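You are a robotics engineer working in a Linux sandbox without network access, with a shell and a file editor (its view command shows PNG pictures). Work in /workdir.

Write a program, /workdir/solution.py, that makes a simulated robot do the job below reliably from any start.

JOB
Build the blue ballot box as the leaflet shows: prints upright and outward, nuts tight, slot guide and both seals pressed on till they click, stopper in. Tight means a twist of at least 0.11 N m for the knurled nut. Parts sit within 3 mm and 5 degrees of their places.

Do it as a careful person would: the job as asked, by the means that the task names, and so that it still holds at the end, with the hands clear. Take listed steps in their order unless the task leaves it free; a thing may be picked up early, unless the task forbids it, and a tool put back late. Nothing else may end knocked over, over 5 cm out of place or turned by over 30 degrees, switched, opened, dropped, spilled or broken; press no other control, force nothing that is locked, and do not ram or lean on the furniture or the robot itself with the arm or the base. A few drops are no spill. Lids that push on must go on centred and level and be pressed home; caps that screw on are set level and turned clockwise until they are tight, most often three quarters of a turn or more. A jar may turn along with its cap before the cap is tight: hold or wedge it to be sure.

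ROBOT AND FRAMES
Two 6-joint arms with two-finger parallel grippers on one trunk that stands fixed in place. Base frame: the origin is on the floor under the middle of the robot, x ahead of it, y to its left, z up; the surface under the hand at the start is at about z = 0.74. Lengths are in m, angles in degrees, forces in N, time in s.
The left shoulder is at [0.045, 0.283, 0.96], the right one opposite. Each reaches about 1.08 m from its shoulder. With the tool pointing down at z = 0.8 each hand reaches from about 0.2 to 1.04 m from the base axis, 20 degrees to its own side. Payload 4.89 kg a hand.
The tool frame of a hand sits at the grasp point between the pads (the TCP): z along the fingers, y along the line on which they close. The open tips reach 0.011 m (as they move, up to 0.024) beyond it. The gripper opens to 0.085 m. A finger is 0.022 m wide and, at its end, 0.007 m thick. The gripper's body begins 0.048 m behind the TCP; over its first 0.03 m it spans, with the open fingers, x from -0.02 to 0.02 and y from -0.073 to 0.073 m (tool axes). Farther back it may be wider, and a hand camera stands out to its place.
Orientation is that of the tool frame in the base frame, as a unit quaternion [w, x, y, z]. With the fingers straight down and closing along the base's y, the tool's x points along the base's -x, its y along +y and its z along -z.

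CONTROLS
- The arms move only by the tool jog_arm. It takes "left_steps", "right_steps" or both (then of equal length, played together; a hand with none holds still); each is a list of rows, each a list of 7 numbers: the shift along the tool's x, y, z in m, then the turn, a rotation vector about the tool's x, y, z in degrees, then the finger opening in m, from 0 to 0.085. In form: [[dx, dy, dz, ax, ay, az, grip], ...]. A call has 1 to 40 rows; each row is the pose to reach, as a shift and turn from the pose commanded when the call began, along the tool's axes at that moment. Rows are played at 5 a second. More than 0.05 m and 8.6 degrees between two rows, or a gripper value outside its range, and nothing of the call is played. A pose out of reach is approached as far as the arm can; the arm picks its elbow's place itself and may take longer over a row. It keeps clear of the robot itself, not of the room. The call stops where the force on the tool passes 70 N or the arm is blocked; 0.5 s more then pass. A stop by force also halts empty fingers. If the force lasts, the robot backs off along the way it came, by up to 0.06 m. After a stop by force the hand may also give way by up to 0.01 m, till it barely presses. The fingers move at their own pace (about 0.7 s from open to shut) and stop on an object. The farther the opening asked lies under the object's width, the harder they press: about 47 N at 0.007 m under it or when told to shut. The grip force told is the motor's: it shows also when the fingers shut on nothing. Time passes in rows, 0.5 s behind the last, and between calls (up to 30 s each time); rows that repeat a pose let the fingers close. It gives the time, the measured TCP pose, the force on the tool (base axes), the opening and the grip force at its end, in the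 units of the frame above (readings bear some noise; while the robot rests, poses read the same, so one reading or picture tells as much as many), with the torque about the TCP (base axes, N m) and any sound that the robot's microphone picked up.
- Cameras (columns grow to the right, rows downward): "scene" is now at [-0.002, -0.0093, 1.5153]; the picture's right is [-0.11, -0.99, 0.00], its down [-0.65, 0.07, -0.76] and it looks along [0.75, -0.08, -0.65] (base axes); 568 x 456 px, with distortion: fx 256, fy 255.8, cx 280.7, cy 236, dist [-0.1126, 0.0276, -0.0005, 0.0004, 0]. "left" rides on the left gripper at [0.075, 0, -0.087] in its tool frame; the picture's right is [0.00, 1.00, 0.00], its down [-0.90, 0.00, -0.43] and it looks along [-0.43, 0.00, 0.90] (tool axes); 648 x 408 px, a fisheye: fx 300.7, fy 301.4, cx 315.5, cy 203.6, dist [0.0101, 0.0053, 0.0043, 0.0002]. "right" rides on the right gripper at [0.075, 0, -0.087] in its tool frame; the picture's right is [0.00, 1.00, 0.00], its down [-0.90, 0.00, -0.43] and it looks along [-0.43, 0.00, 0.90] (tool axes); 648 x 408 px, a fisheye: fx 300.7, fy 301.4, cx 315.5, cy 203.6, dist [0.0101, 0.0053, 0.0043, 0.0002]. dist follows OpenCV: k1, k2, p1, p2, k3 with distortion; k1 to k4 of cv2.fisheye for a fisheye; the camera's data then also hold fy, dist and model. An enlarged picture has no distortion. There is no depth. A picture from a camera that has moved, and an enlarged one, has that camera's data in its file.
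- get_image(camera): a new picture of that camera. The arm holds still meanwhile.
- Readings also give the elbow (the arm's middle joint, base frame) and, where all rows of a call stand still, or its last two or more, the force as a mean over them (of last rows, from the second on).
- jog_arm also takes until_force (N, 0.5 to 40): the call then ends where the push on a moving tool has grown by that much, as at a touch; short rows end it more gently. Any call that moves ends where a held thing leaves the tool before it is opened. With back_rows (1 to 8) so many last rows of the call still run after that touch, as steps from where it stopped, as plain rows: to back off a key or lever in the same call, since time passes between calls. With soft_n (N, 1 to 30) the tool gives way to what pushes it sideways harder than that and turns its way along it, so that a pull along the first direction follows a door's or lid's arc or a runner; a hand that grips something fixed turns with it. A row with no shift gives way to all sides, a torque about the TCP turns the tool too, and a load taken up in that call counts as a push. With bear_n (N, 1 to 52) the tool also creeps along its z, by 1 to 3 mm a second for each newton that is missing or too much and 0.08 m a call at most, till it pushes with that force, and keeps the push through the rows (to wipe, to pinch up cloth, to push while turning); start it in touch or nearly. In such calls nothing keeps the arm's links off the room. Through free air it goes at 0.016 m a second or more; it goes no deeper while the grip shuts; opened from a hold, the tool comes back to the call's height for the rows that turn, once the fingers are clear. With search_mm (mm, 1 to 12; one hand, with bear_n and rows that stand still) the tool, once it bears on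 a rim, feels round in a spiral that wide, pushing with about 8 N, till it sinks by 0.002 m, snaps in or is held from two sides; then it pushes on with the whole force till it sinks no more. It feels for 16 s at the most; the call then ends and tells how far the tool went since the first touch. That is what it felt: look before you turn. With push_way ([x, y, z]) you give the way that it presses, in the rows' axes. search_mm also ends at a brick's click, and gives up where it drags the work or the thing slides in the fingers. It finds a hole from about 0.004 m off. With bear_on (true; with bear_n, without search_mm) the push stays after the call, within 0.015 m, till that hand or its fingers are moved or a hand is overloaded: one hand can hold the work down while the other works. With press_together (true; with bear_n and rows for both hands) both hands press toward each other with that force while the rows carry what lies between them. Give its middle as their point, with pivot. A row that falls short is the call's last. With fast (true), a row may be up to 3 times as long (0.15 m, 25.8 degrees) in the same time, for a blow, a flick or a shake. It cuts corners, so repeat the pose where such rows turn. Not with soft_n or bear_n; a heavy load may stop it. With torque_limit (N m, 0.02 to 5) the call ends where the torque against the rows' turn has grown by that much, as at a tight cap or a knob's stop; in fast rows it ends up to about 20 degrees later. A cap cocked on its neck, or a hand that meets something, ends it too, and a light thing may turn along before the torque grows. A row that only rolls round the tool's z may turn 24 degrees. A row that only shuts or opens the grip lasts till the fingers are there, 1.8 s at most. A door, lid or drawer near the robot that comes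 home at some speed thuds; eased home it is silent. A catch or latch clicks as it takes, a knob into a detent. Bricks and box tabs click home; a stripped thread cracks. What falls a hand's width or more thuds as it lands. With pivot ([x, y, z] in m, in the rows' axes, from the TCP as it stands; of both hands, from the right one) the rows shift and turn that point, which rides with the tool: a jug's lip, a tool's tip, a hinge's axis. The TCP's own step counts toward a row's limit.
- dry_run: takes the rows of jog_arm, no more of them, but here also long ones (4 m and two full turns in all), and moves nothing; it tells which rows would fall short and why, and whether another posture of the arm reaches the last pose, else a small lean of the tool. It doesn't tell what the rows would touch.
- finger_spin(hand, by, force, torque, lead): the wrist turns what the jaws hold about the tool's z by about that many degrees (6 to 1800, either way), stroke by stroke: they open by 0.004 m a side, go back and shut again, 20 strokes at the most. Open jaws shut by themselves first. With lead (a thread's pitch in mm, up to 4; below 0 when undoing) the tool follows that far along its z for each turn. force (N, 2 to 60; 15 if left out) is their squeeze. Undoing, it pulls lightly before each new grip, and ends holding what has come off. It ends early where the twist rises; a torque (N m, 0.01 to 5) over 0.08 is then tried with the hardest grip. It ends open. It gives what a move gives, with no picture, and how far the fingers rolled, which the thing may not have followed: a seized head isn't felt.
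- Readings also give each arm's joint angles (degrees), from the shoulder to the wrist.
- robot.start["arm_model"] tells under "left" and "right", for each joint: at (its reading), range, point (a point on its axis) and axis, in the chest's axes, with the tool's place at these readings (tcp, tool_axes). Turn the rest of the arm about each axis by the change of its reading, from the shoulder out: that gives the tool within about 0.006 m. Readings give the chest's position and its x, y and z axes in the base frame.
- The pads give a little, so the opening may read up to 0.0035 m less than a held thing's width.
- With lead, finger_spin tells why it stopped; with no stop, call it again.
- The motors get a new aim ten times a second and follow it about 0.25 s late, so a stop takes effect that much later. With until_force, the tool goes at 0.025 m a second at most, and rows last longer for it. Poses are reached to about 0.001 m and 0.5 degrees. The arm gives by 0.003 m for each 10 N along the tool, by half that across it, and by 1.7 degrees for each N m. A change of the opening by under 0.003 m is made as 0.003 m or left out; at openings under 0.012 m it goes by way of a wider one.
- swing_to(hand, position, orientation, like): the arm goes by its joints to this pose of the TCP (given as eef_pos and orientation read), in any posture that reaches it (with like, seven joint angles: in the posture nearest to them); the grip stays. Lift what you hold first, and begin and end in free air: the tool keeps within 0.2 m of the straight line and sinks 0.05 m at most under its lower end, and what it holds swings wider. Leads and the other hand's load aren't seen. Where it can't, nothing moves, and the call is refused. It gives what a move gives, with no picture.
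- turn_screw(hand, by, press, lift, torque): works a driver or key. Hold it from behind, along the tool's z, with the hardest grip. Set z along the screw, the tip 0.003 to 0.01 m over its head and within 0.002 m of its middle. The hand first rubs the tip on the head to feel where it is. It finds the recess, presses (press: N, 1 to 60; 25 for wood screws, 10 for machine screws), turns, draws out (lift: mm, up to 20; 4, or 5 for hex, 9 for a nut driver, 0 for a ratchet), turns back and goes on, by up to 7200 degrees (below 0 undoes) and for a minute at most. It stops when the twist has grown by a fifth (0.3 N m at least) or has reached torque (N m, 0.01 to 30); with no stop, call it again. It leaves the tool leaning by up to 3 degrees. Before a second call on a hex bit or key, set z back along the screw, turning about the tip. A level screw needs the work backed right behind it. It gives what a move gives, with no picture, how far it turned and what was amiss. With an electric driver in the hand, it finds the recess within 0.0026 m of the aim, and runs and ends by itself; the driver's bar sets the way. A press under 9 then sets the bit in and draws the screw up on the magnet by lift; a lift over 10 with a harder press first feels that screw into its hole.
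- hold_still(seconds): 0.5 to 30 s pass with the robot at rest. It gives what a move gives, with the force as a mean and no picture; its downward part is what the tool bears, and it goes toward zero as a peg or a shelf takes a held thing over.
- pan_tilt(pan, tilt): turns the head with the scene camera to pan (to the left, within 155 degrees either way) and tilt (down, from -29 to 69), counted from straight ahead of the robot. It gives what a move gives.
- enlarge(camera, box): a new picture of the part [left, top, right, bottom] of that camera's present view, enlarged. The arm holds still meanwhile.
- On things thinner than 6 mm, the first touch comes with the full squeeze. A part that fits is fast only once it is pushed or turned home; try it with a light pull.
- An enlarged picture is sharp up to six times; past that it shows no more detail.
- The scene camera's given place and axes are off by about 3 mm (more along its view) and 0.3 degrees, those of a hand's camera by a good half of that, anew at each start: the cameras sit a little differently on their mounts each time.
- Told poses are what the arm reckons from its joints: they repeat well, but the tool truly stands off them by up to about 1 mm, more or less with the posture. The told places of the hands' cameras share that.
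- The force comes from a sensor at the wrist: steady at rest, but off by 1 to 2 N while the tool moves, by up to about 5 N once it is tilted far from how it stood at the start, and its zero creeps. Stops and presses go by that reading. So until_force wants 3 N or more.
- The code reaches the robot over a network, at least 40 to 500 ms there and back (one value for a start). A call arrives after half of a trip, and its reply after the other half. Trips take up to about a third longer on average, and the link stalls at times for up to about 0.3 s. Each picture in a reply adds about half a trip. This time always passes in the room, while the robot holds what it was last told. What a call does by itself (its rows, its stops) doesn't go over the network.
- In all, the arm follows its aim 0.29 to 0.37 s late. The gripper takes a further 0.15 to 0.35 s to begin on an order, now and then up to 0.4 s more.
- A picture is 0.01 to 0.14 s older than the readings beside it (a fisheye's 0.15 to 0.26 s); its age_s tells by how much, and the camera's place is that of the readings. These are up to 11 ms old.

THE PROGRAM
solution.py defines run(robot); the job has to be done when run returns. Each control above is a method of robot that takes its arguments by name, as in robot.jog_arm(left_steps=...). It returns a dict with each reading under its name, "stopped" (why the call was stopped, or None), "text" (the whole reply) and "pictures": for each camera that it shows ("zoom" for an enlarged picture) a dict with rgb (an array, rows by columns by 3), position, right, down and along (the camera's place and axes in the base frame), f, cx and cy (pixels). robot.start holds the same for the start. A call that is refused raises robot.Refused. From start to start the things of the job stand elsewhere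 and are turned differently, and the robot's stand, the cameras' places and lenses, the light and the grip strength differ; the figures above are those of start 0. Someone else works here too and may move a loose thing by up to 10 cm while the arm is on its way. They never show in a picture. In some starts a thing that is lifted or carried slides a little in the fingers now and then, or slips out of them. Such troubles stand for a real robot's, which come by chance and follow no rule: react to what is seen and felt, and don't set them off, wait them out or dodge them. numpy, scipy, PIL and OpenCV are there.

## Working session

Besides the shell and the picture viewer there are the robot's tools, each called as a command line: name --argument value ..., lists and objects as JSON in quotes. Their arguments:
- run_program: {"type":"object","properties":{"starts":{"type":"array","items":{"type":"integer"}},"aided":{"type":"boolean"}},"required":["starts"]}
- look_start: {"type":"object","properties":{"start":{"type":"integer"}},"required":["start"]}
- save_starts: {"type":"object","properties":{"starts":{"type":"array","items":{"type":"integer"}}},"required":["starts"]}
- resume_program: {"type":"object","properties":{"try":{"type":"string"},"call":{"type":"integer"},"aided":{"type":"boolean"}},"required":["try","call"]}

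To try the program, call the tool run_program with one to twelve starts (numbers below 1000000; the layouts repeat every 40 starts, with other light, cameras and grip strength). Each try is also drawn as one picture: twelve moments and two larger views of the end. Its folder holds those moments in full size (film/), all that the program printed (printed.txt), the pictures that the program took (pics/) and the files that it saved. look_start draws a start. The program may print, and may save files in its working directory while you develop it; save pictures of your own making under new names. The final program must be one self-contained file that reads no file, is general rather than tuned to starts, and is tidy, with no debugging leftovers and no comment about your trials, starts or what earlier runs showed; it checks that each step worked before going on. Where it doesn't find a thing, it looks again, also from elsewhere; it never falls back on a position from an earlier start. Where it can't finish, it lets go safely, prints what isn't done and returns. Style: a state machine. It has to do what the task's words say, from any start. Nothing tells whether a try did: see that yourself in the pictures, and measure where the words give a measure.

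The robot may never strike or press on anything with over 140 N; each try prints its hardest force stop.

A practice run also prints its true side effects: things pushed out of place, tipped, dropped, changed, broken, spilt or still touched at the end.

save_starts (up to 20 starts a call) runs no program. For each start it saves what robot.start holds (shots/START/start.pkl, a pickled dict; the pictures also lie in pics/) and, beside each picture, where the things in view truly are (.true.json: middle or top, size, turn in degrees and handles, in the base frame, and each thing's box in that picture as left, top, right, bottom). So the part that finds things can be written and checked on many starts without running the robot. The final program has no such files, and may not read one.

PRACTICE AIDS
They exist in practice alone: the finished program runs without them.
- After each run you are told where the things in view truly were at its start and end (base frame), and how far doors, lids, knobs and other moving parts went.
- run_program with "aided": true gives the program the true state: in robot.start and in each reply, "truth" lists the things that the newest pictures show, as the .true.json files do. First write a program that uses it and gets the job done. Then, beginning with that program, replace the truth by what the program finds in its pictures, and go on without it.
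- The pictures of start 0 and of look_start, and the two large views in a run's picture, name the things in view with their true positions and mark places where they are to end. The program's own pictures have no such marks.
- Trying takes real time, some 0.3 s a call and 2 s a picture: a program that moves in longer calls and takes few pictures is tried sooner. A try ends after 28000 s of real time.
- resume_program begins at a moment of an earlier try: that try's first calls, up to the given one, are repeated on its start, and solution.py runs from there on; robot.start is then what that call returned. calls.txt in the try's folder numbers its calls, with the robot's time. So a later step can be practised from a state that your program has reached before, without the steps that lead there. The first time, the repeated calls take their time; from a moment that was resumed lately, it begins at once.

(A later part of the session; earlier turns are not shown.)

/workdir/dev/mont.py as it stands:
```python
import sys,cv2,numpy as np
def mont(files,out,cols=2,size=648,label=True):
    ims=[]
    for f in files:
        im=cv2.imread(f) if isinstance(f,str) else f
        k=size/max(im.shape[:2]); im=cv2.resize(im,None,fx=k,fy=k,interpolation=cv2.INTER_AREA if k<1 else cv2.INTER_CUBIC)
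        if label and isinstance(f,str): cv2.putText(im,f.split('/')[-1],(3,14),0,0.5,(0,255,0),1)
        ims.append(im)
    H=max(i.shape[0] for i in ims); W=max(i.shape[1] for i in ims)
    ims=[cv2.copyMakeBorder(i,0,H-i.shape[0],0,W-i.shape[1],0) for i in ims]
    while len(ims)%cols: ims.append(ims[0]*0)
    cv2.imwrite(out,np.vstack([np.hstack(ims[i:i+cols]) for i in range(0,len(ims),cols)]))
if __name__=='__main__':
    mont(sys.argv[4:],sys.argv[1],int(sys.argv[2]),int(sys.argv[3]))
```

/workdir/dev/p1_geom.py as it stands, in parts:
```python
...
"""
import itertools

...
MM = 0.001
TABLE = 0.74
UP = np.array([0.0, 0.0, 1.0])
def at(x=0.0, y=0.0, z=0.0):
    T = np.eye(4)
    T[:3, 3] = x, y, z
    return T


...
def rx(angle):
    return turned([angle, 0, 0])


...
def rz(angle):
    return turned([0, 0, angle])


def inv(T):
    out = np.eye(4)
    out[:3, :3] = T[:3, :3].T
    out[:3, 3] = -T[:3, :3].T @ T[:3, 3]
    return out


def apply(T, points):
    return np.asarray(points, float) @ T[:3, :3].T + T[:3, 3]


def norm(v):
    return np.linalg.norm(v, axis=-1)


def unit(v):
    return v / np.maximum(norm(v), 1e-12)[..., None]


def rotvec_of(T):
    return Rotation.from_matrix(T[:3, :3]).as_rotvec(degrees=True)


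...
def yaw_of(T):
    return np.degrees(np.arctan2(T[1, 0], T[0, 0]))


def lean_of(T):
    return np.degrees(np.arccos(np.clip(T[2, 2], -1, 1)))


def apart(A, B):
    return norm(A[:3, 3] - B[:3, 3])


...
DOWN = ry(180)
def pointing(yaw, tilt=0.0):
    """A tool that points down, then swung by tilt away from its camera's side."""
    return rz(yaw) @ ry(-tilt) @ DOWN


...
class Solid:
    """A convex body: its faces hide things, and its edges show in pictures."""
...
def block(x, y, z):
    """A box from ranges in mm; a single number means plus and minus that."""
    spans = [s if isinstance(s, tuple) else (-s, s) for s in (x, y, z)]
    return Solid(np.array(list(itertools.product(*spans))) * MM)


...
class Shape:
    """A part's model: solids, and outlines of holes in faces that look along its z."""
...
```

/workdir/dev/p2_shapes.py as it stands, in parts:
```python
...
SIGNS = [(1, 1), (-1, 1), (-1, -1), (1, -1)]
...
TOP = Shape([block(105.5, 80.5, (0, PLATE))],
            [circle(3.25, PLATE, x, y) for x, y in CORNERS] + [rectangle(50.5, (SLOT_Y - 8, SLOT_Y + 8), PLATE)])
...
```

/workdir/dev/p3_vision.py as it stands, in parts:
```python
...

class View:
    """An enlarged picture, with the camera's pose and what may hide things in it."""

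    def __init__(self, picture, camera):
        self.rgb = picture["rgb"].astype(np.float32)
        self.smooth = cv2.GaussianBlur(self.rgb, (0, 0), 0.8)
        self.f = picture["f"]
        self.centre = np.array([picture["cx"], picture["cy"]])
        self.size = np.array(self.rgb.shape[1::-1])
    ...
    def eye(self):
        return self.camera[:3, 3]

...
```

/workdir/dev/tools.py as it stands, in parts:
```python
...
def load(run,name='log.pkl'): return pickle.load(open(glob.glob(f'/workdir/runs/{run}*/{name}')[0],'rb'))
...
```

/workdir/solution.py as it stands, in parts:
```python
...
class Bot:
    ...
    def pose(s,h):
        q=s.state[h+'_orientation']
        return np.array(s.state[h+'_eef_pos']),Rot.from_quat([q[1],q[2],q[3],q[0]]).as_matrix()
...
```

View /workdir/tmp/a.png

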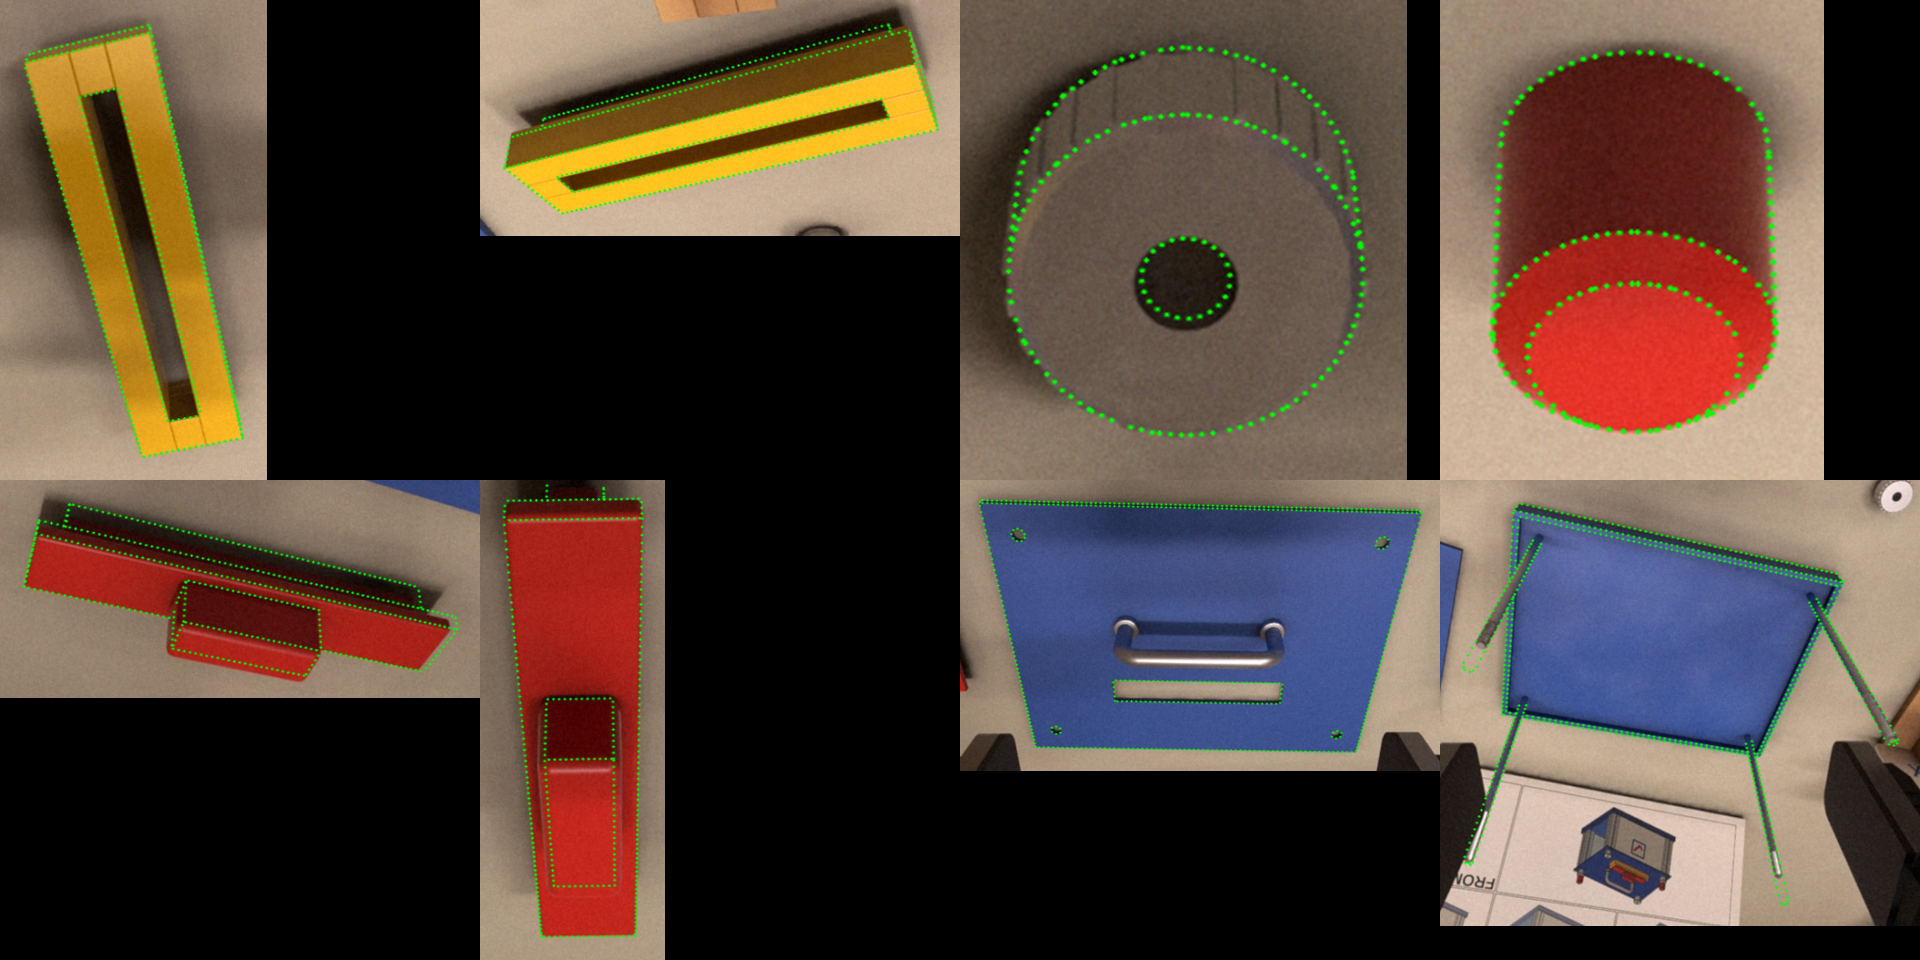

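```bash
cd /workdir && cat > tmp/t2.py <<'E'
exec(open('/workdir/dev/tools.py').read())
L=load('005')
for i,p in enumerate(L): print(i,p['name'],p['hand'],round(p['f']),p['rgb'].shape,p.get('model'))
g=lambda p: (255*(p['rgb'][...,::-1]/255.)**0.55).astype(np.uint8)
mont([g(L[i]) for i in (0,1,2,3,4,5)],'/workdir/tmp/a.png',3,560)
E
python3 tmp/t2.py; cat dev/e2.py
```

```text
0 fing0.085 right 497 (648, 648, 3) None
1 fing0.06 right 497 (648, 648, 3) None
2 fing0.04 right 497 (648, 648, 3) None
3 fing0.022 right 497 (648, 648, 3) None
4 fing0.012 right 497 (648, 648, 3) None
5 fing0.003 right 497 (648, 648, 3) None
6 grip0.085_0 left 808 (648, 648, 3) None
7 grip0.085_90 left 808 (648, 648, 3) None
8 grip0.022_0 left 808 (648, 648, 3) None
9 grip0.022_90 left 808 (648, 648, 3) None
10 grip0.012_0 left 808 (648, 648, 3) None
11 grip0.012_90 left 808 (648, 648, 3) None
12 postheld left 808 (648, 648, 3) None
13 postheld left 808 (648, 648, 3) None
14 under right 301 (408, 648, 3) fisheye
15 under right 1739 (648, 648, 3) None
def run(robot):
    b=Bot(robot)
    def look(h,target,R,dist,half,name):
        b.camgo(h,target,R,dist)
        b.zoom(h,[315-half,204-half,315+half,204+half],name)
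    P=np.array([0.68,-0.42,0.95])
    for i in range(3): b.go('right',P,ori(0))
    for d in(0.0005,0.0003,0.001,-0.002):
        p,R=b.pose('right'); b.go('right',p+[d,d,d],R)
    # finger pictures
    for g in(0.085,0.06,0.04,0.022,0.012,0.003):
        b.go('right',P,ori(0),grip=g); b.take(robot.hold_still(seconds=1))
        print(b.state['right_finger_gap'])
        b.zoom('right',[165,108,465,408],f'fing{g}')
    # look at right gripper from left camera
    b.go('left',[0.6,0.2,1.1],ori(-45,30))
    b.go('left',[0.62,0.0,1.1],ori(-90,64.5))
    P=np.array([0.62,-0.3,0.98])
    for g in(0.085,0.022,0.012):
      for yaw in(0,90):
        b.go('right',P,ori(yaw),grip=g); b.take(robot.hold_still(seconds=1))
        print(b.state['right_finger_gap'])
        b.zoom('left',[315-110,204-110,315+110,204+110],f'grip{g}_{yaw}'); b.log[-1]['other']=b.pose('right')
    b.go('right',[0.65,-0.4,1.0],ori(0),grip=0.085)
    b.go('left',[0.6,0.2,1.1],ori(-45,30))
    # lift a post
    b.go('left',[0.698,0.254,0.92],ori(11),grip=0.05)
    b.go('left',[0.698,0.254,0.855],ori(11),step=0.02)
    b.go('left',[0.698,0.254,0.855],ori(11),grip=0.0,verbose=True)
    b.go('left',[0.698,0.254,0.92],ori(11),step=0.01)
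    b.take(robot.hold_still(seconds=1)); print(b.last['text'])
    b.zoom('left',[315-110,204-110,315+110,204+110],'postheld')
    b.go('left',[0.65,0.254,1.0],ori(11))
    b.zoom('left',[315-110,204-110,315+110,204+110],'postheld')
    b.go('left',[0.62,0.1,1.05],ori(-90,45))
    b.go('right',[0.62,-0.2,0.93],ori(90,75))
    b.pic('right','under')
    c=project(b.log[-1],b.pose('left')[0]+0.1*b.pose('left')[1][:,2])[0]
    b.zoom('right',[c[0]-54,c[1]-54,c[0]+54,c[1]+54],'under'); b.log[-1]['other']=b.pose('left')
    b.dump()
```

View /workdir/tmp/a.png

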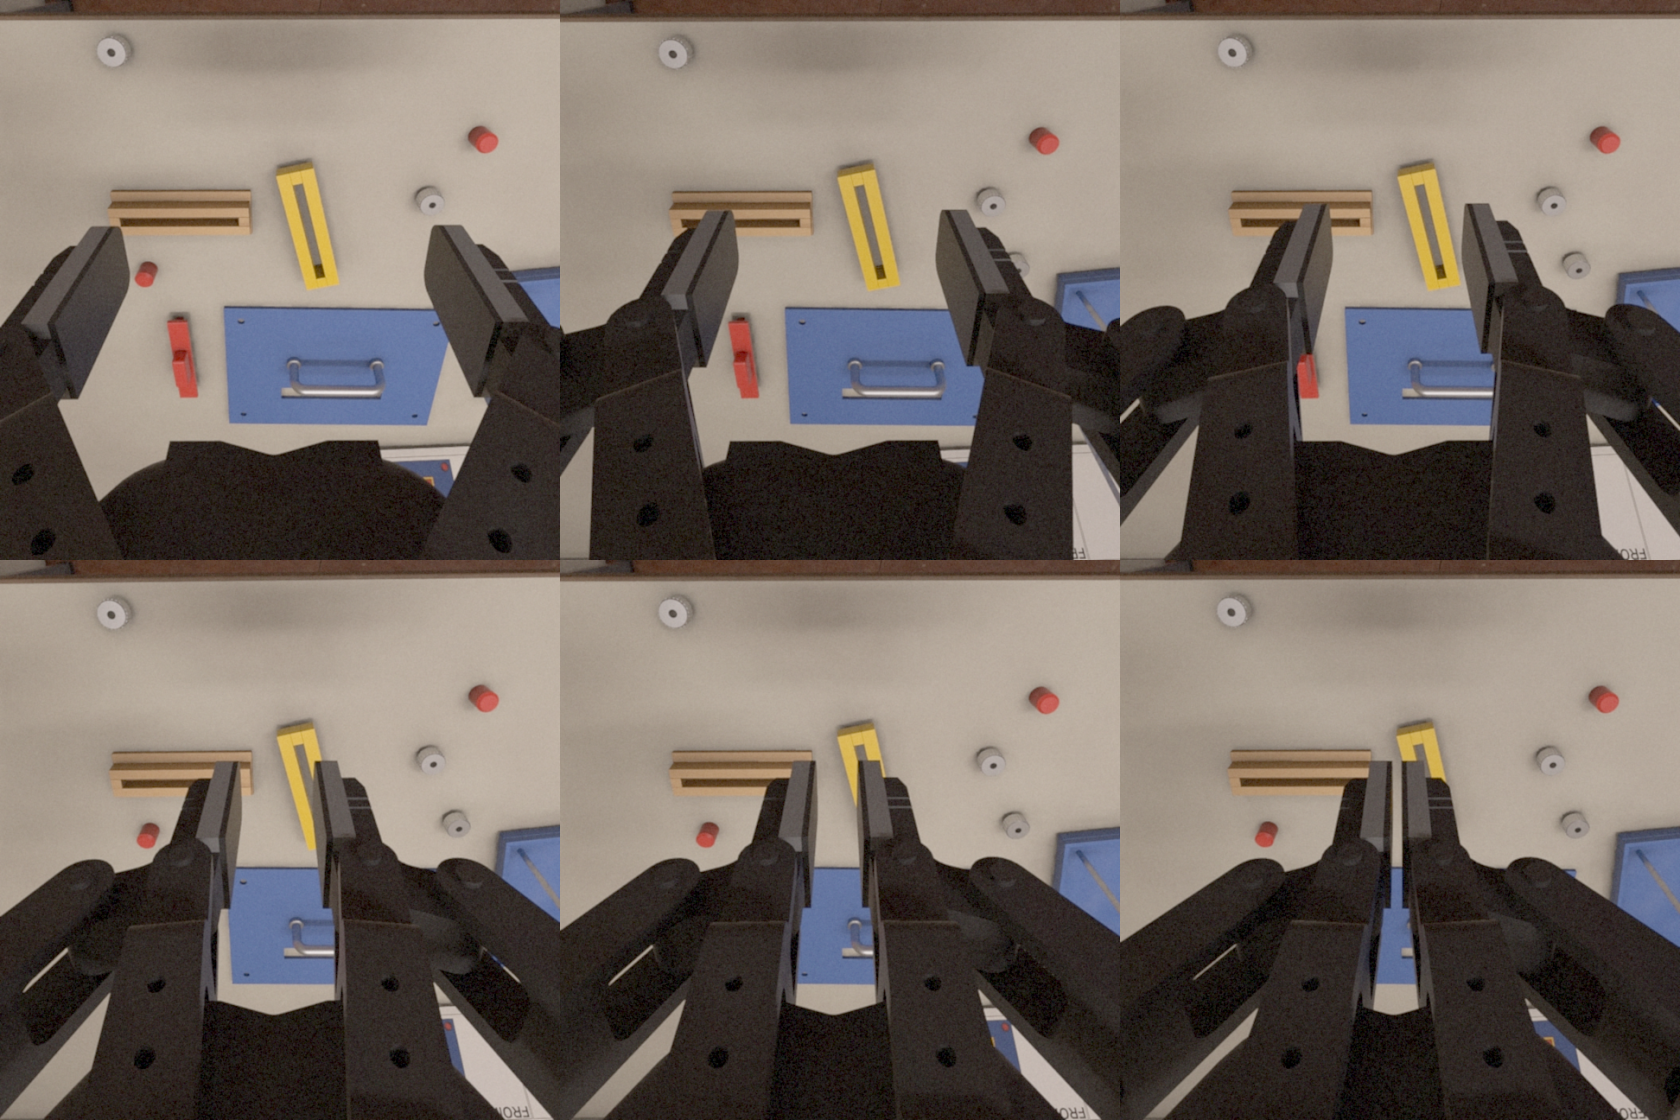

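```bash
cd /workdir && python3 - <<'E'
import pickle,numpy as np
np.set_printoptions(precision=4,suppress=True,linewidth=200)
A=[]
for s in range(40):
    d=pickle.load(open(f'shots/{s}/start.pkl','rb'))
    A.append(d['chest position']+d['chest axes'][0]+d['left_eef_pos']+d['right_eef_pos']+[d['pictures']['right'][k] for k in('f','cx','cy')]+[d['pictures']['left'][k] for k in('f','cx','cy')]+[d['left_finger_gap'],d['right_finger_gap']]+d['right_orientation'])
A=np.array(A); print(A.min(0)); print(A.max(0))
E
head -c 3000 runs/005_start0/printed.txt | tail -c 1500; grep -n "text\|clock" runs/005_start0/printed.txt | head; sed -n '/^clock/,+28p' runs/005_start0/printed.txt | head -70
```

```text
[ -0.0003  -0.0002   0.9598   1.       0.       0.       0.4106  -0.0068   0.9962   0.4878  -0.5189   0.9833 300.7    315.5    203.6    300.7    315.5    203.6      0.085    0.085   -0.001   -0.002
   1.      -0.003 ]
[  0.0002   0.0002   0.9602   1.       0.0004   0.       0.6767   0.5653   1.0935   0.6977  -0.2553   1.0902 300.7    315.5    203.6    300.7    315.5    203.6      0.0853   0.0853   0.001    0.001
   1.       0.001 ]
[ 0.62 -0.3   0.98] err [ 0.1  0.  -0.1] stop None F [0.5, -0.4, -0.3] gap 0.0851
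0.0851
go right [ 0.62 -0.3   0.98] err [-0.1  0.1 -0.3] stop None F [0.0, -0.6, -0.1] gap 0.0221
0.0221
go right [ 0.62 -0.3   0.98] err [0.2 0.2 0. ] stop None F [0.3, -0.3, -0.4] gap 0.0221
0.0221
go right [ 0.62 -0.3   0.98] err [0.2 0.3 0.1] stop None F [0.5, -0.1, 0.1] gap 0.0122
0.0122
go right [ 0.62 -0.3   0.98] err [-0.5 -0.4  0.1] stop None F [0.5, -0.3, 0.1] gap 0.0122
0.0122
go right [ 0.65 -0.4   1.  ] err [-0.2 -0.4  0.4] stop None F [0.4, 0.2, -0.2] gap 0.0851
go left [0.6 0.2 1.1] err [0.2 0.3 0.8] stop None F [-0.8, -0.3, 1.0] gap 0.0851
go left [0.698 0.254 0.92 ] err [-0.4  1.  -1.3] stop None F [0.3, 0.3, -0.1] gap 0.0506
go left [0.698 0.254 0.855] err [-0.1 -0.2  0.8] stop None F [0.6, 0.0, -0.1] gap 0.0506
go left [0.698 0.254 0.855] err [-0.1 -0.5 -0.1] stop None F [0.3, 0.1, -0.2] gap 0.0221
clock: 78.0
left_eef_pos: [0.6979, 0.2535, 0.8549]
left_orientation: [0.001, -0.097, 0.995, -0.002]
left_contact_force: [0.3, 0.1, -0.2]
left_wrist_torque: [0.02, 0.06, 0.0]
left_finger_gap: 0.0221
left_grasp_force: 46.9
left_joint angles: [2.8, 31.7, 0.0, 93.3, 125.1, 89.8, 13.9]
left_elbow: [0.2831, 0.4018, 1.321]
right_eef_pos: [0.6496, -0.4002, 1.0004]
right_orientation: [0.0, 0.001, 1.0, 0.001]
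right_contact_force: [0.3, -0.1, -0.2]
right_wrist_torque: [-0.01, 0.04, -0.01]
right_finger_gap: 0.0851
right_grasp_force: 0.1
right_joint angles: [-11.2, 14.3, 0.0, 95.0, 109.3, 89.9, 39:clock: 78.0
61:clock: 82.1
clock: 78.0
left_eef_pos: [0.6979, 0.2535, 0.8549]
left_orientation: [0.001, -0.097, 0.995, -0.002]
left_contact_force: [0.3, 0.1, -0.2]
left_wrist_torque: [0.02, 0.06, 0.0]
left_finger_gap: 0.0221
left_grasp_force: 46.9
left_joint angles: [2.8, 31.7, 0.0, 93.3, 125.1, 89.8, 13.9]
left_elbow: [0.2831, 0.4018, 1.321]
right_eef_pos: [0.6496, -0.4002, 1.0004]
right_orientation: [0.0, 0.001, 1.0, 0.001]
right_contact_force: [0.3, -0.1, -0.2]
right_wrist_torque: [-0.01, 0.04, -0.01]
right_finger_gap: 0.0851
right_grasp_force: 0.1
right_joint angles: [-11.2, 14.3, 0.0, 95.0, 109.3, 89.9, -11.1]
right_elbow: [0.1639, -0.434, 1.3721]
left joints allow a turn about the tool's z of: [180.0, -160.0]
chest position: [0.0001, -0.0001, 0.96]
chest axes: [[1.0, 0.0, 0.0], [0.0, 1.0, 0.0], [0.0, 0.0, 1.0]]
head pan, tilt: [-6.3, 40.7]
go left [0.698 0.254 0.92 ] err [-0.3  0.6 -0.3] stop None F [0.5, 0.0, -1.2] gap 0.0221
clock: 82.1
left_eef_pos: [0.6978, 0.2546, 0.9197]
left_orientation: [0.001, -0.092, 0.996, -0.002]
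left_contact_force: [0.4, -0.2, -1.2]
left_mean force: [0.26, 0.0, -1.31]
left_wrist_torque: [0.02, 0.04, -0.01]
left_finger_gap: 0.0221
```

```bash
cd /workdir && cat runs/007_start0/printed.txt | cut -c1-260 | head -40; cat runs/008_start0/printed.txt | cut -c1-300 | head -30; cat dev/e4.py
```

```text
go left [0.85 0.27 0.97] err [ 0.2  0.  -0.3] stop None F [0.2, 0.2, 0.2] gap 0.0
go left [0.9101 0.2695 0.8609] err [-0.2 -0.4  0.3] stop None F [-1.1, 0.9, 0.8] gap 0.0
go left [0.9135 0.2415 0.9157] err [0.9 0.5 0.6] stop None F [-0.3, -0.1, -0.3] gap 0.0
go left [0.84 0.26 0.95] err [-0.4  0.1 -1. ] stop None F [0.1, -0.1, -0.2] gap 0.0
go left [0.84  0.26  0.766] err [ 1.9 -0.4  6. ] stop None F [0.0, -0.5, 11.3] gap 0.0
go left [0.844 0.222 0.766] err [ 0.4 10.8  5.7] stop stopped in row 10 (left hand): the force on the tool changed by as much as was asked; the commanded pose now lies on the row's line, as far along as the tool got F [-0.1, -0.7, 2.2] gap 0.0
go left [0.84  0.26  0.766] err [1.1 0.  2.6] stop None F [0.0, 2.1, 7.1] gap 0.0
go left [0.84 0.26 0.95] err [ 0.7 -3.  -3.2] stop None F [0.0, 0.0, -0.5] gap 0.0
go left [0.65 0.17 0.95] err [-0.3  0.5  0.3] stop None F [-0.1, 0.3, 0.1] gap 0.0
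go left [0.65  0.17  0.766] err [ 2.9 -0.7  8.3] stop None F [0.2, 0.9, 18.4] gap 0.0
go left [0.69  0.178 0.766] err [-16.8  -5.3   9.1] stop stopped in row 8 (left hand): the force on the tool changed by as much as was asked; the commanded pose now lies on the row's line, as far along as the tool got F [-1.2, -0.7, 2.8] gap 0.0
go left [0.65  0.17  0.766] err [3.1 0.1 9.1] stop None F [1.9, -0.5, 18.2] gap 0.0
go left [0.65 0.17 0.95] err [ 1.6  2.1 -8.7] stop None F [0.4, 0.1, -0.7] gap 0.0
go right [ 0.85 -0.36  0.99] err [-0.5  0.2  0.2] stop None F [0.0, -0.1, 0.2] gap 0.0851
go right [ 0.88 -0.36  0.97] err [ 0.3 -0.6 -0.4] stop None F [0.5, 0.1, 0.2] gap 0.0851
go right [ 0.88 -0.36  0.97] err [ 0.3 -0.3  1. ] stop None F [0.2, 0.1, -0.2] gap 0.0851
go right [ 0.88 -0.36  0.97] err [-0.1  0.2 -0.7] stop None F [0.2, -0.2, 0.3] gap 0.0851
go right [ 0.88 -0.36  0.97] err [-0.3  0.4  0.6] stop None F [0.0, -0.4, 0.0] gap 0.0851
go right [ 0.88 -0.36  0.97] err [ 0.   0.3 -0.5] stop None F [0.0, -0.4, 0.1] gap 0.0851
go right [ 0.88 -0.36  0.97] err [-0.3 -0.4 -0.4] stop None F [0.5, -0.2, -0.2] gap 0.0851
go right [ 0.88 -0.36  0.97] err [ 0.2 -0.5  0.3] stop None F [0.2, -0.4, 0.3] gap 0.0851
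go left [0.8438 0.2783 0.95  ] err [ 0.4 -0.1 -0.1] stop None F [-1.3, 1.0, 1.3] gap 0.0
go left [0.845  0.2684 0.769 ] err [ 1.   2.4 10.1] stop None F [-3.7, 4.4, 21.6] gap 0.0
go left [0.8493 0.2336 0.769 ] err [ 0.3 -0.8  7.7] stop None F [-9.1, 1.0, 30.8] gap 0.0
clock: 8.4
left_eef_pos: [0.8496, 0.2328, 0.7767]
left_orientation: [0.192, 0.637, 0.733, -0.143]
left_contact_force: [-9.1, 1.0, 30.8]
left_wrist_torque: [3.41, -0.19, 0.94]
left_finger_gap: 0.0
left
go left [0.845  0.2684 0.78  ] err [ 1.8 -0.4  1.6] stop None F [-13.4, -5.9, 41.7] gap 0.0
go left [0.8438 0.2783 0.95  ] err [  0.8  20.6 -23.3] stop None F [-1.8, 1.0, 1.0] gap 0.0
go left [0.6854 0.3187 0.95  ] err [ 0.5  0.7 -0.2] stop None F [-1.0, 0.6, 0.9] gap 0.0
go left [0.6863 0.3138 0.769 ] err [-1.5 -0.9  0.3] stop None F [-1.0, 0.8, 1.0] gap 0.0
go left [0.693  0.2795 0.769 ] err [0.7 1.  0.5] stop None F [-2.0, 3.5, 3.7] gap 0.0
clock: 18.6
left_eef_pos: [0.6937, 0.2805, 0.7695]
left_orientation: [0.199, 0.615, 0.745, -0.166]
left_contact_force: [-2.0, 3.5, 3.7]
left_wrist_torque: [-0.01, -0.14, 0.11]
left_finger_gap: 0.0
lef
go left [0.6863 0.3138 0.78  ] err [-0.9 -1.3 -1. ] stop None F [-1.4, 1.4, 0.2] gap 0.0
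go left [0.6854 0.3187 0.95  ] err [-0.1 -0.2  0.5] stop None F [-1.4, 0.9, 0.7] gap 0.0
def run(robot):
    b=Bot(robot)
    def look(h,target,R,dist,half,name):
        b.camgo(h,target,R,dist)
        b.zoom(h,[315-half,204-half,315+half,204+half],name)
    h='left'
    b.go(h,[0.85,0.27,0.97],ori(-83),grip=0.0)
    look(h,[0.918,0.205,0.768],ori(-83,25),0.22,75,'rackslot')
    look(h,[0.918,0.205,0.768],ori(-83,0),0.26,75,'rackslot')
    b.go(h,[0.84,0.26,0.95],ori(-83),grip=0.0)
    b.go(h,[0.84,0.26,0.766],ori(-83))
    r=b.go(h,[0.844,0.222,0.766],ori(-83),step=0.004,until_force=15)
    b.go(h,[0.84,0.26,0.766],ori(-83))
    b.go(h,[0.84,0.26,0.95],ori(-83))
    b.go(h,[0.65,0.17,0.95],ori(11),grip=0.0)
    b.go(h,[0.65,0.17,0.766],ori(11))
    r=b.go(h,[0.69,0.178,0.766],ori(11),step=0.004,until_force=15)
    b.go(h,[0.65,0.17,0.766],ori(11))
    b.go(h,[0.65,0.17,0.95],ori(11))
    # calibration views: roll about the tool axis over the top plate and base
    h='right'
    b.go(h,[0.85,-0.36,0.99],ori(0))
    for yaw in(0,70,140,70,0,-70,-140):
        b.go(h,[0.88,-0.36,0.97],ori(yaw))
        b.pic(h,f'cal{yaw}')
    b.dump()
```

```bash
cd /workdir && cat > dev/p4_arm.py <<'E'

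# ---------------------------------------------------------------- the arms

UPPER_ARM, FOREARM, WRIST_LINK, WRIST_SIDE, HAND_LONG = 0.425, 0.392, 0.1, 0.134, 0.242
WIDE = 0.085


class Trouble(Exception):
    """A step didn't work out."""


def rod_box(a, b, radius):
    along = unit(b - a)
    flat = unit(np.cross(UP, along))
    return np.concatenate([(a + b) / 2, [norm(b - a) / 2 + radius, radius, radius], along, flat, np.cross(along, flat)])


class Arm:
    """One arm with its gripper and camera."""

    def __init__(self, robot, name):
        self.robot, self.name = robot, name
        start = robot.start
        self.side = 1 if name == "left" else -1
        self.shoulder = np.add(start["chest position"], start["arm_model"][name]["point"][0])
        self.lens = start["pictures"][name]
        self.read(start)
        self.aim = self.pose
        self.mount = inv(self.pose) @ camera_of(self.lens)
        self.mount_error = np.eye(4)
        self.grip = WIDE
        self.load = None
        self.hold = None

    def read(self, reply):
        w, x, y, z = reply[self.name + "_orientation"]
        self.pose = at(*reply[self.name + "_eef_pos"])
        self.pose[:3, :3] = Rotation.from_quat([x, y, z, w]).as_matrix()
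        self.gap = reply[self.name + "_finger_gap"]
        self.force = np.array(reply.get(self.name + "_mean force", reply[self.name + "_contact_force"]))
        return reply

    def wrist(self, position, z):
        """The wrist's centre, the way of the link that leads to it, and the arm plane's normal."""
        centre = position - HAND_LONG * z
        x, y = (centre - self.shoulder)[:2]
        heading = np.arctan2(y, x) + self.side * np.arcsin(min(1.0, WRIST_SIDE / np.hypot(x, y)))
        normal = np.array([-np.sin(heading), np.cos(heading), 0.0])
        return centre, unit(np.cross(z, normal)), normal

    def twist(self, T):
        """The angle of the last joint at that pose."""
        link = self.wrist(T[:3, 3], T[:3, 2])[1]
        return np.degrees(np.arctan2(-link @ T[:3, 1], -link @ T[:3, 0]))

    def tool(self, position, z, twist):
        link = self.wrist(position, z)[1]
        T = at(*position)
        T[:3, :3] = np.stack([-link, np.cross(link, z), z], 1)
        return T @ rz(-twist)

    def slack(self, T):
        """How much farther the arm could stretch at that pose."""
        centre, link, normal = self.wrist(T[:3, 3], T[:3, 2])
        return UPPER_ARM + FOREARM - norm(np.cross(centre - WRIST_LINK * link - self.shoulder, normal))

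    def links(self, T):
        """Boxes round the forearm and the wrist at that pose."""
        centre, link, normal = self.wrist(T[:3, 3], T[:3, 2])
        knee = centre - WRIST_LINK * link
        end = knee + self.side * WRIST_SIDE * normal
        span = min(norm(end - self.shoulder), UPPER_ARM + FOREARM)
        way = unit(end - self.shoulder)
        along = (UPPER_ARM ** 2 - FOREARM ** 2 + span ** 2) / (2 * span)
        elbow = self.shoulder + along * way + np.sqrt(max(0.0, UPPER_ARM ** 2 - along ** 2)) * np.cross(way, normal)
        return np.array([rod_box(elbow, end, 0.045), rod_box(end, knee, 0.05), rod_box(knee, centre, 0.05)])

    def line(self, a, b, step=0.04):
        """Poses from a to b along a straight line, with the last joint turning within its range."""
        ta, tb = self.twist(a), self.twist(b)
        swing = np.degrees(np.arccos(np.clip(a[:3, 2] @ b[:3, 2], -1, 1)))
        count = int(max(apart(a, b) / step, np.hypot(swing, abs(tb - ta) + 60 * apart(a, b)) / 7.5)) + 1
        return [self.tool(a[:3, 3] + s * (b - a)[:3, 3], unit(a[:3, 2] + s * (b - a)[:3, 2]), ta + s * (tb - ta))
                for s in np.arange(1, count + 1) / count]

    def play(self, poses, **options):
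        """Moves through these poses; gives the last reply."""
        for first in range(0, len(poses), 20):
            batch = poses[first:first + 20]
            steps = [inv(self.aim) @ T for T in batch]
            rows = [[*map(float, T[:3, 3]), *map(float, rotvec_of(T)), float(self.grip)] for T in steps]
            reply = self.read(self.robot.jog_arm(**{self.name + "_steps": rows}, **options))
            self.aim = self.pose if reply["stopped"] else batch[-1]
            if reply["stopped"]:
                break
        return reply

    def fingers(self, grip):
        self.grip = grip
        return self.play([self.aim] * 2)

    def view(self, points, margin=12):
        """An enlarged picture of the region where these points lie."""
        local = apply(inv(self.pose @ self.mount), points)
        angle = np.arctan2(norm(local[:, :2]), local[:, 2])
        uv = unit(local[:, :2]) * angle[:, None] * self.lens["f"] + [self.lens["cx"], self.lens["cy"]]
        size = np.array(self.lens["rgb"].shape[1::-1])
        low, high = np.clip(uv.min(0) - margin, 0, size), np.clip(uv.max(0) + margin, 0, size)
        half = np.clip((high - low).max() / 2, 54, size.min() / 2)
        middle = np.clip((low + high) / 2, half, size - half)
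        box = [int(v) for v in (*(middle - half), *(middle + half))]
        picture = self.robot.enlarge(camera=self.name, box=box)["pictures"]["zoom"]
        view = View(picture, self.pose @ self.mount_error @ inv(self.pose) @ camera_of(picture))
        view.screens = [(hand_shape(self.gap), self.pose)]
        return view
E
python3 - <<'E'
import re
p='/workdir/dev/p3_vision.py'
s=open(p).read()
s=s.replace('''class View:''','''def camera_of(picture):
    T = at(*picture["position"])
    axes = np.stack([picture[k] for k in ("right", "down", "along")], 1)
    T[:3, :3] = Rotation.from_matrix(axes).as_matrix()
    return T


class View:''')
open(p,'w').write(s)
p='/workdir/dev/p2_shapes.py'
s=open(p).read()
s+='''

def finger_tip(gap):
    """How far the tips reach beyond the grasp point at that opening."""
    return -0.0327 + np.sqrt(0.05715 ** 2 - (gap / 2 - 0.005) ** 2)


def pad(gap, side):
    inner, tip = gap / 2 / MM, finger_tip(gap) / MM
    rim = [(11, tip - 37.5), (11, tip - 3), (8, tip)]
    return Solid(np.array([(i * x, side * y, z) for x, z in rim for i in (-1, 1) for y in (inner, inner + 7)]) * MM)


@functools.lru_cache(None)
def hand_at(opening):
    gap = opening * MM
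    inner, tip = opening / 2, finger_tip(gap) / MM
    solids = [block(31, 38, (-100, -47)), block(38, 38, (-290, -100)),
              block((30, 98), 17, (-118, -80)), block((-56, -30), 17, (-118, -82))]
    for s in (-1, 1):
        solids += [pad(gap, s),
                   block(8, (s * inner, s * (inner + 14)), (tip - 38, tip - 5)),
                   block(16, (s * inner, s * (inner + 33)), (tip - 56, tip - 33)),
                   block(20, (s * 6, s * max(66, inner + 33)), (-95, tip - 52))]
    return Shape(solids)


def hand_shape(gap):
    return hand_at(round(gap / MM))
'''
open(p,'w').write(s)
p='/workdir/dev/p1_geom.py'
s=open(p).read()
s=s.replace('import itertools','import functools\nimport itertools')
open(p,'w').write(s)
E
cat > dev/debug.py <<'E'


# ---- development only
import pickle
LOG = []
_view = Arm.view
def _logged(self, points, *a, name=None, **k):
    v = _view(self, points, *a, **k)
    LOG.append(dict(name=name, hand=self.name, tool=self.pose.copy(), gap=self.gap, camera=v.camera.copy(), fix=self.mount_error.copy(),
                    f=v.f, cx=v.centre[0], cy=v.centre[1], jpg=cv2.imencode('.png', v.rgb.astype(np.uint8))[1]))
    v.index = len(LOG) - 1
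    return v
Arm.view = _logged
def dump(): pickle.dump(LOG, open('log.pkl', 'wb'))
def show(T): return '%.4f %.4f %.4f yaw %.2f lean %.2f' % (*T[:3, 3], yaw_of(T), lean_of(T))
def err(arm, goal):
    return np.round(np.concatenate([(arm.pose - goal)[:3, 3] * 1000, rotvec_of(arm.pose @ inv(goal))]), 2)
np.set_printoptions(precision=4, suppress=True, linewidth=200)
E
cat > dev/e6.py <<'E'

def run(robot):
    R, L = Arm(robot, 'right'), Arm(robot, 'left')
    def go(a, T, **k):
        r = a.play(a.line(a.aim, T, **k) + [T] * 2)
        print(a.name, 'err', err(a, T), 'twist %.1f' % a.twist(T), r[a.name + '_joint angles'], r['stopped'])
        return r
    def cal(a, name):
        a.view(apply(a.pose, np.array([[0.011, -0.05, 0.012], [0.011, 0.05, 0.012], [-0.011, -0.05, -0.027], [-0.011, 0.05, -0.027]])), name=name)
    def survey(a, x, y, tilt=10, yaw=0, d=0.42):
        T = pointing(yaw, tilt)
        ray = (T @ a.mount @ rx(9))[:3, 2]
        T[:3, 3] = np.array([x, y, TABLE]) - ray * d - T[:3, :3] @ a.mount[:3, 3]
        go(a, T)
        a.view(np.array([[x + i * 0.15, y + j * 0.17, TABLE] for i, j in SIGNS]), name='survey')
    go(L, at(0.62, 0.3, 1.02) @ DOWN); cal(L, 'cal')
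    go(R, at(0.62, -0.4, 1.02) @ DOWN); cal(R, 'cal')
    for x, y, t in [(0.72, 0.16, -5), (0.92, 0.12, 10)]:
        survey(L, x, y, t)
    go(L, at(0.45, 0.45, 1.05) @ DOWN)
    for x, y, t in [(0.72, -0.62, -5), (0.92, -0.62, 5), (0.92, -0.36, 5), (0.72, -0.36, -5), (0.72, -0.1, -5), (0.92, -0.1, 10)]:
        survey(R, x, y, t)
    top = [t for t in robot.start['truth'] if 'top' in t['name']][0]
    c = np.array(top['centre'][:2] + [TABLE])
    p = np.array([min(c[0], 0.88), c[1], 0.96])
    for yaw in (-120, -60, 0, 60, 120):
        go(R, at(*p) @ pointing(yaw))
        R.view(apply(at(*c) @ rz(top['yaw']), TOP.corners), name='roll')
    cal(R, 'cal')
    dump()
E
cat > dev/build.sh <<'E'
#!/bin/sh
# usage: build.sh [extra files]
cd /workdir && cat dev/p[0-9]_*.py "$@" > solution.py && python3 -c "import ast;ast.parse(open('solution.py').read())"
E
chmod +x dev/build.sh; dev/build.sh dev/debug.py dev/e6.py
cat > tmp/t3.py <<'E'
exec(open('/workdir/solution.py').read())
class Rb: start=pickle.load(open('/workdir/shots/0/start.pkl','rb'))
for n in('left','right'):
    a=Arm(Rb,n); print(a.twist(a.pose),a.slack(a.pose),a.links(a.pose)[:,:6]); T=at(.7,0,.9)@pointing(120,20); print(a.twist(T),np.abs(a.tool(T[:3,3],T[:3,2],a.twist(T))-T).max())
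    P=[a.pose]+a.line(a.pose,T); print(len(P),max(norm(rotvec_of(inv(x)@y)) for x,y in zip(P,P[1:])))
    print(a.mount)
E
python3 tmp/t3.py
```

```text
6.305286423616883 0.2084598097327366 [[0.4049 0.3818 1.3016 0.241  0.045  0.045 ]
 [0.5851 0.2945 1.2488 0.117  0.05   0.05  ]
 [0.6275 0.2224 1.2487 0.1    0.05   0.05  ]]
148.2505516770847 2.220446049250313e-16
23 5.677747545908279
[[-0.0005 -0.902  -0.4318  0.0757]
 [ 1.     -0.     -0.0011 -0.0003]
 [ 0.001  -0.4318  0.902  -0.0857]
 [ 0.      0.      0.      1.    ]]
5.694525785441081 0.26757791290602506 [[ 0.3466 -0.4481  1.3063  0.241   0.045   0.045 ]
 [ 0.5369 -0.3994  1.2404  0.117   0.05    0.05  ]
 [ 0.5931 -0.3375  1.2404  0.1     0.05    0.05  ]]
103.80270928352444 2.220446049250313e-16
18 7.478993955387325
[[-0.002  -0.9022 -0.4313  0.0741]
 [ 1.     -0.0014 -0.0018 -0.0007]
 [ 0.001  -0.4313  0.9022 -0.0878]
 [ 0.      0.      0.      1.    ]]
```

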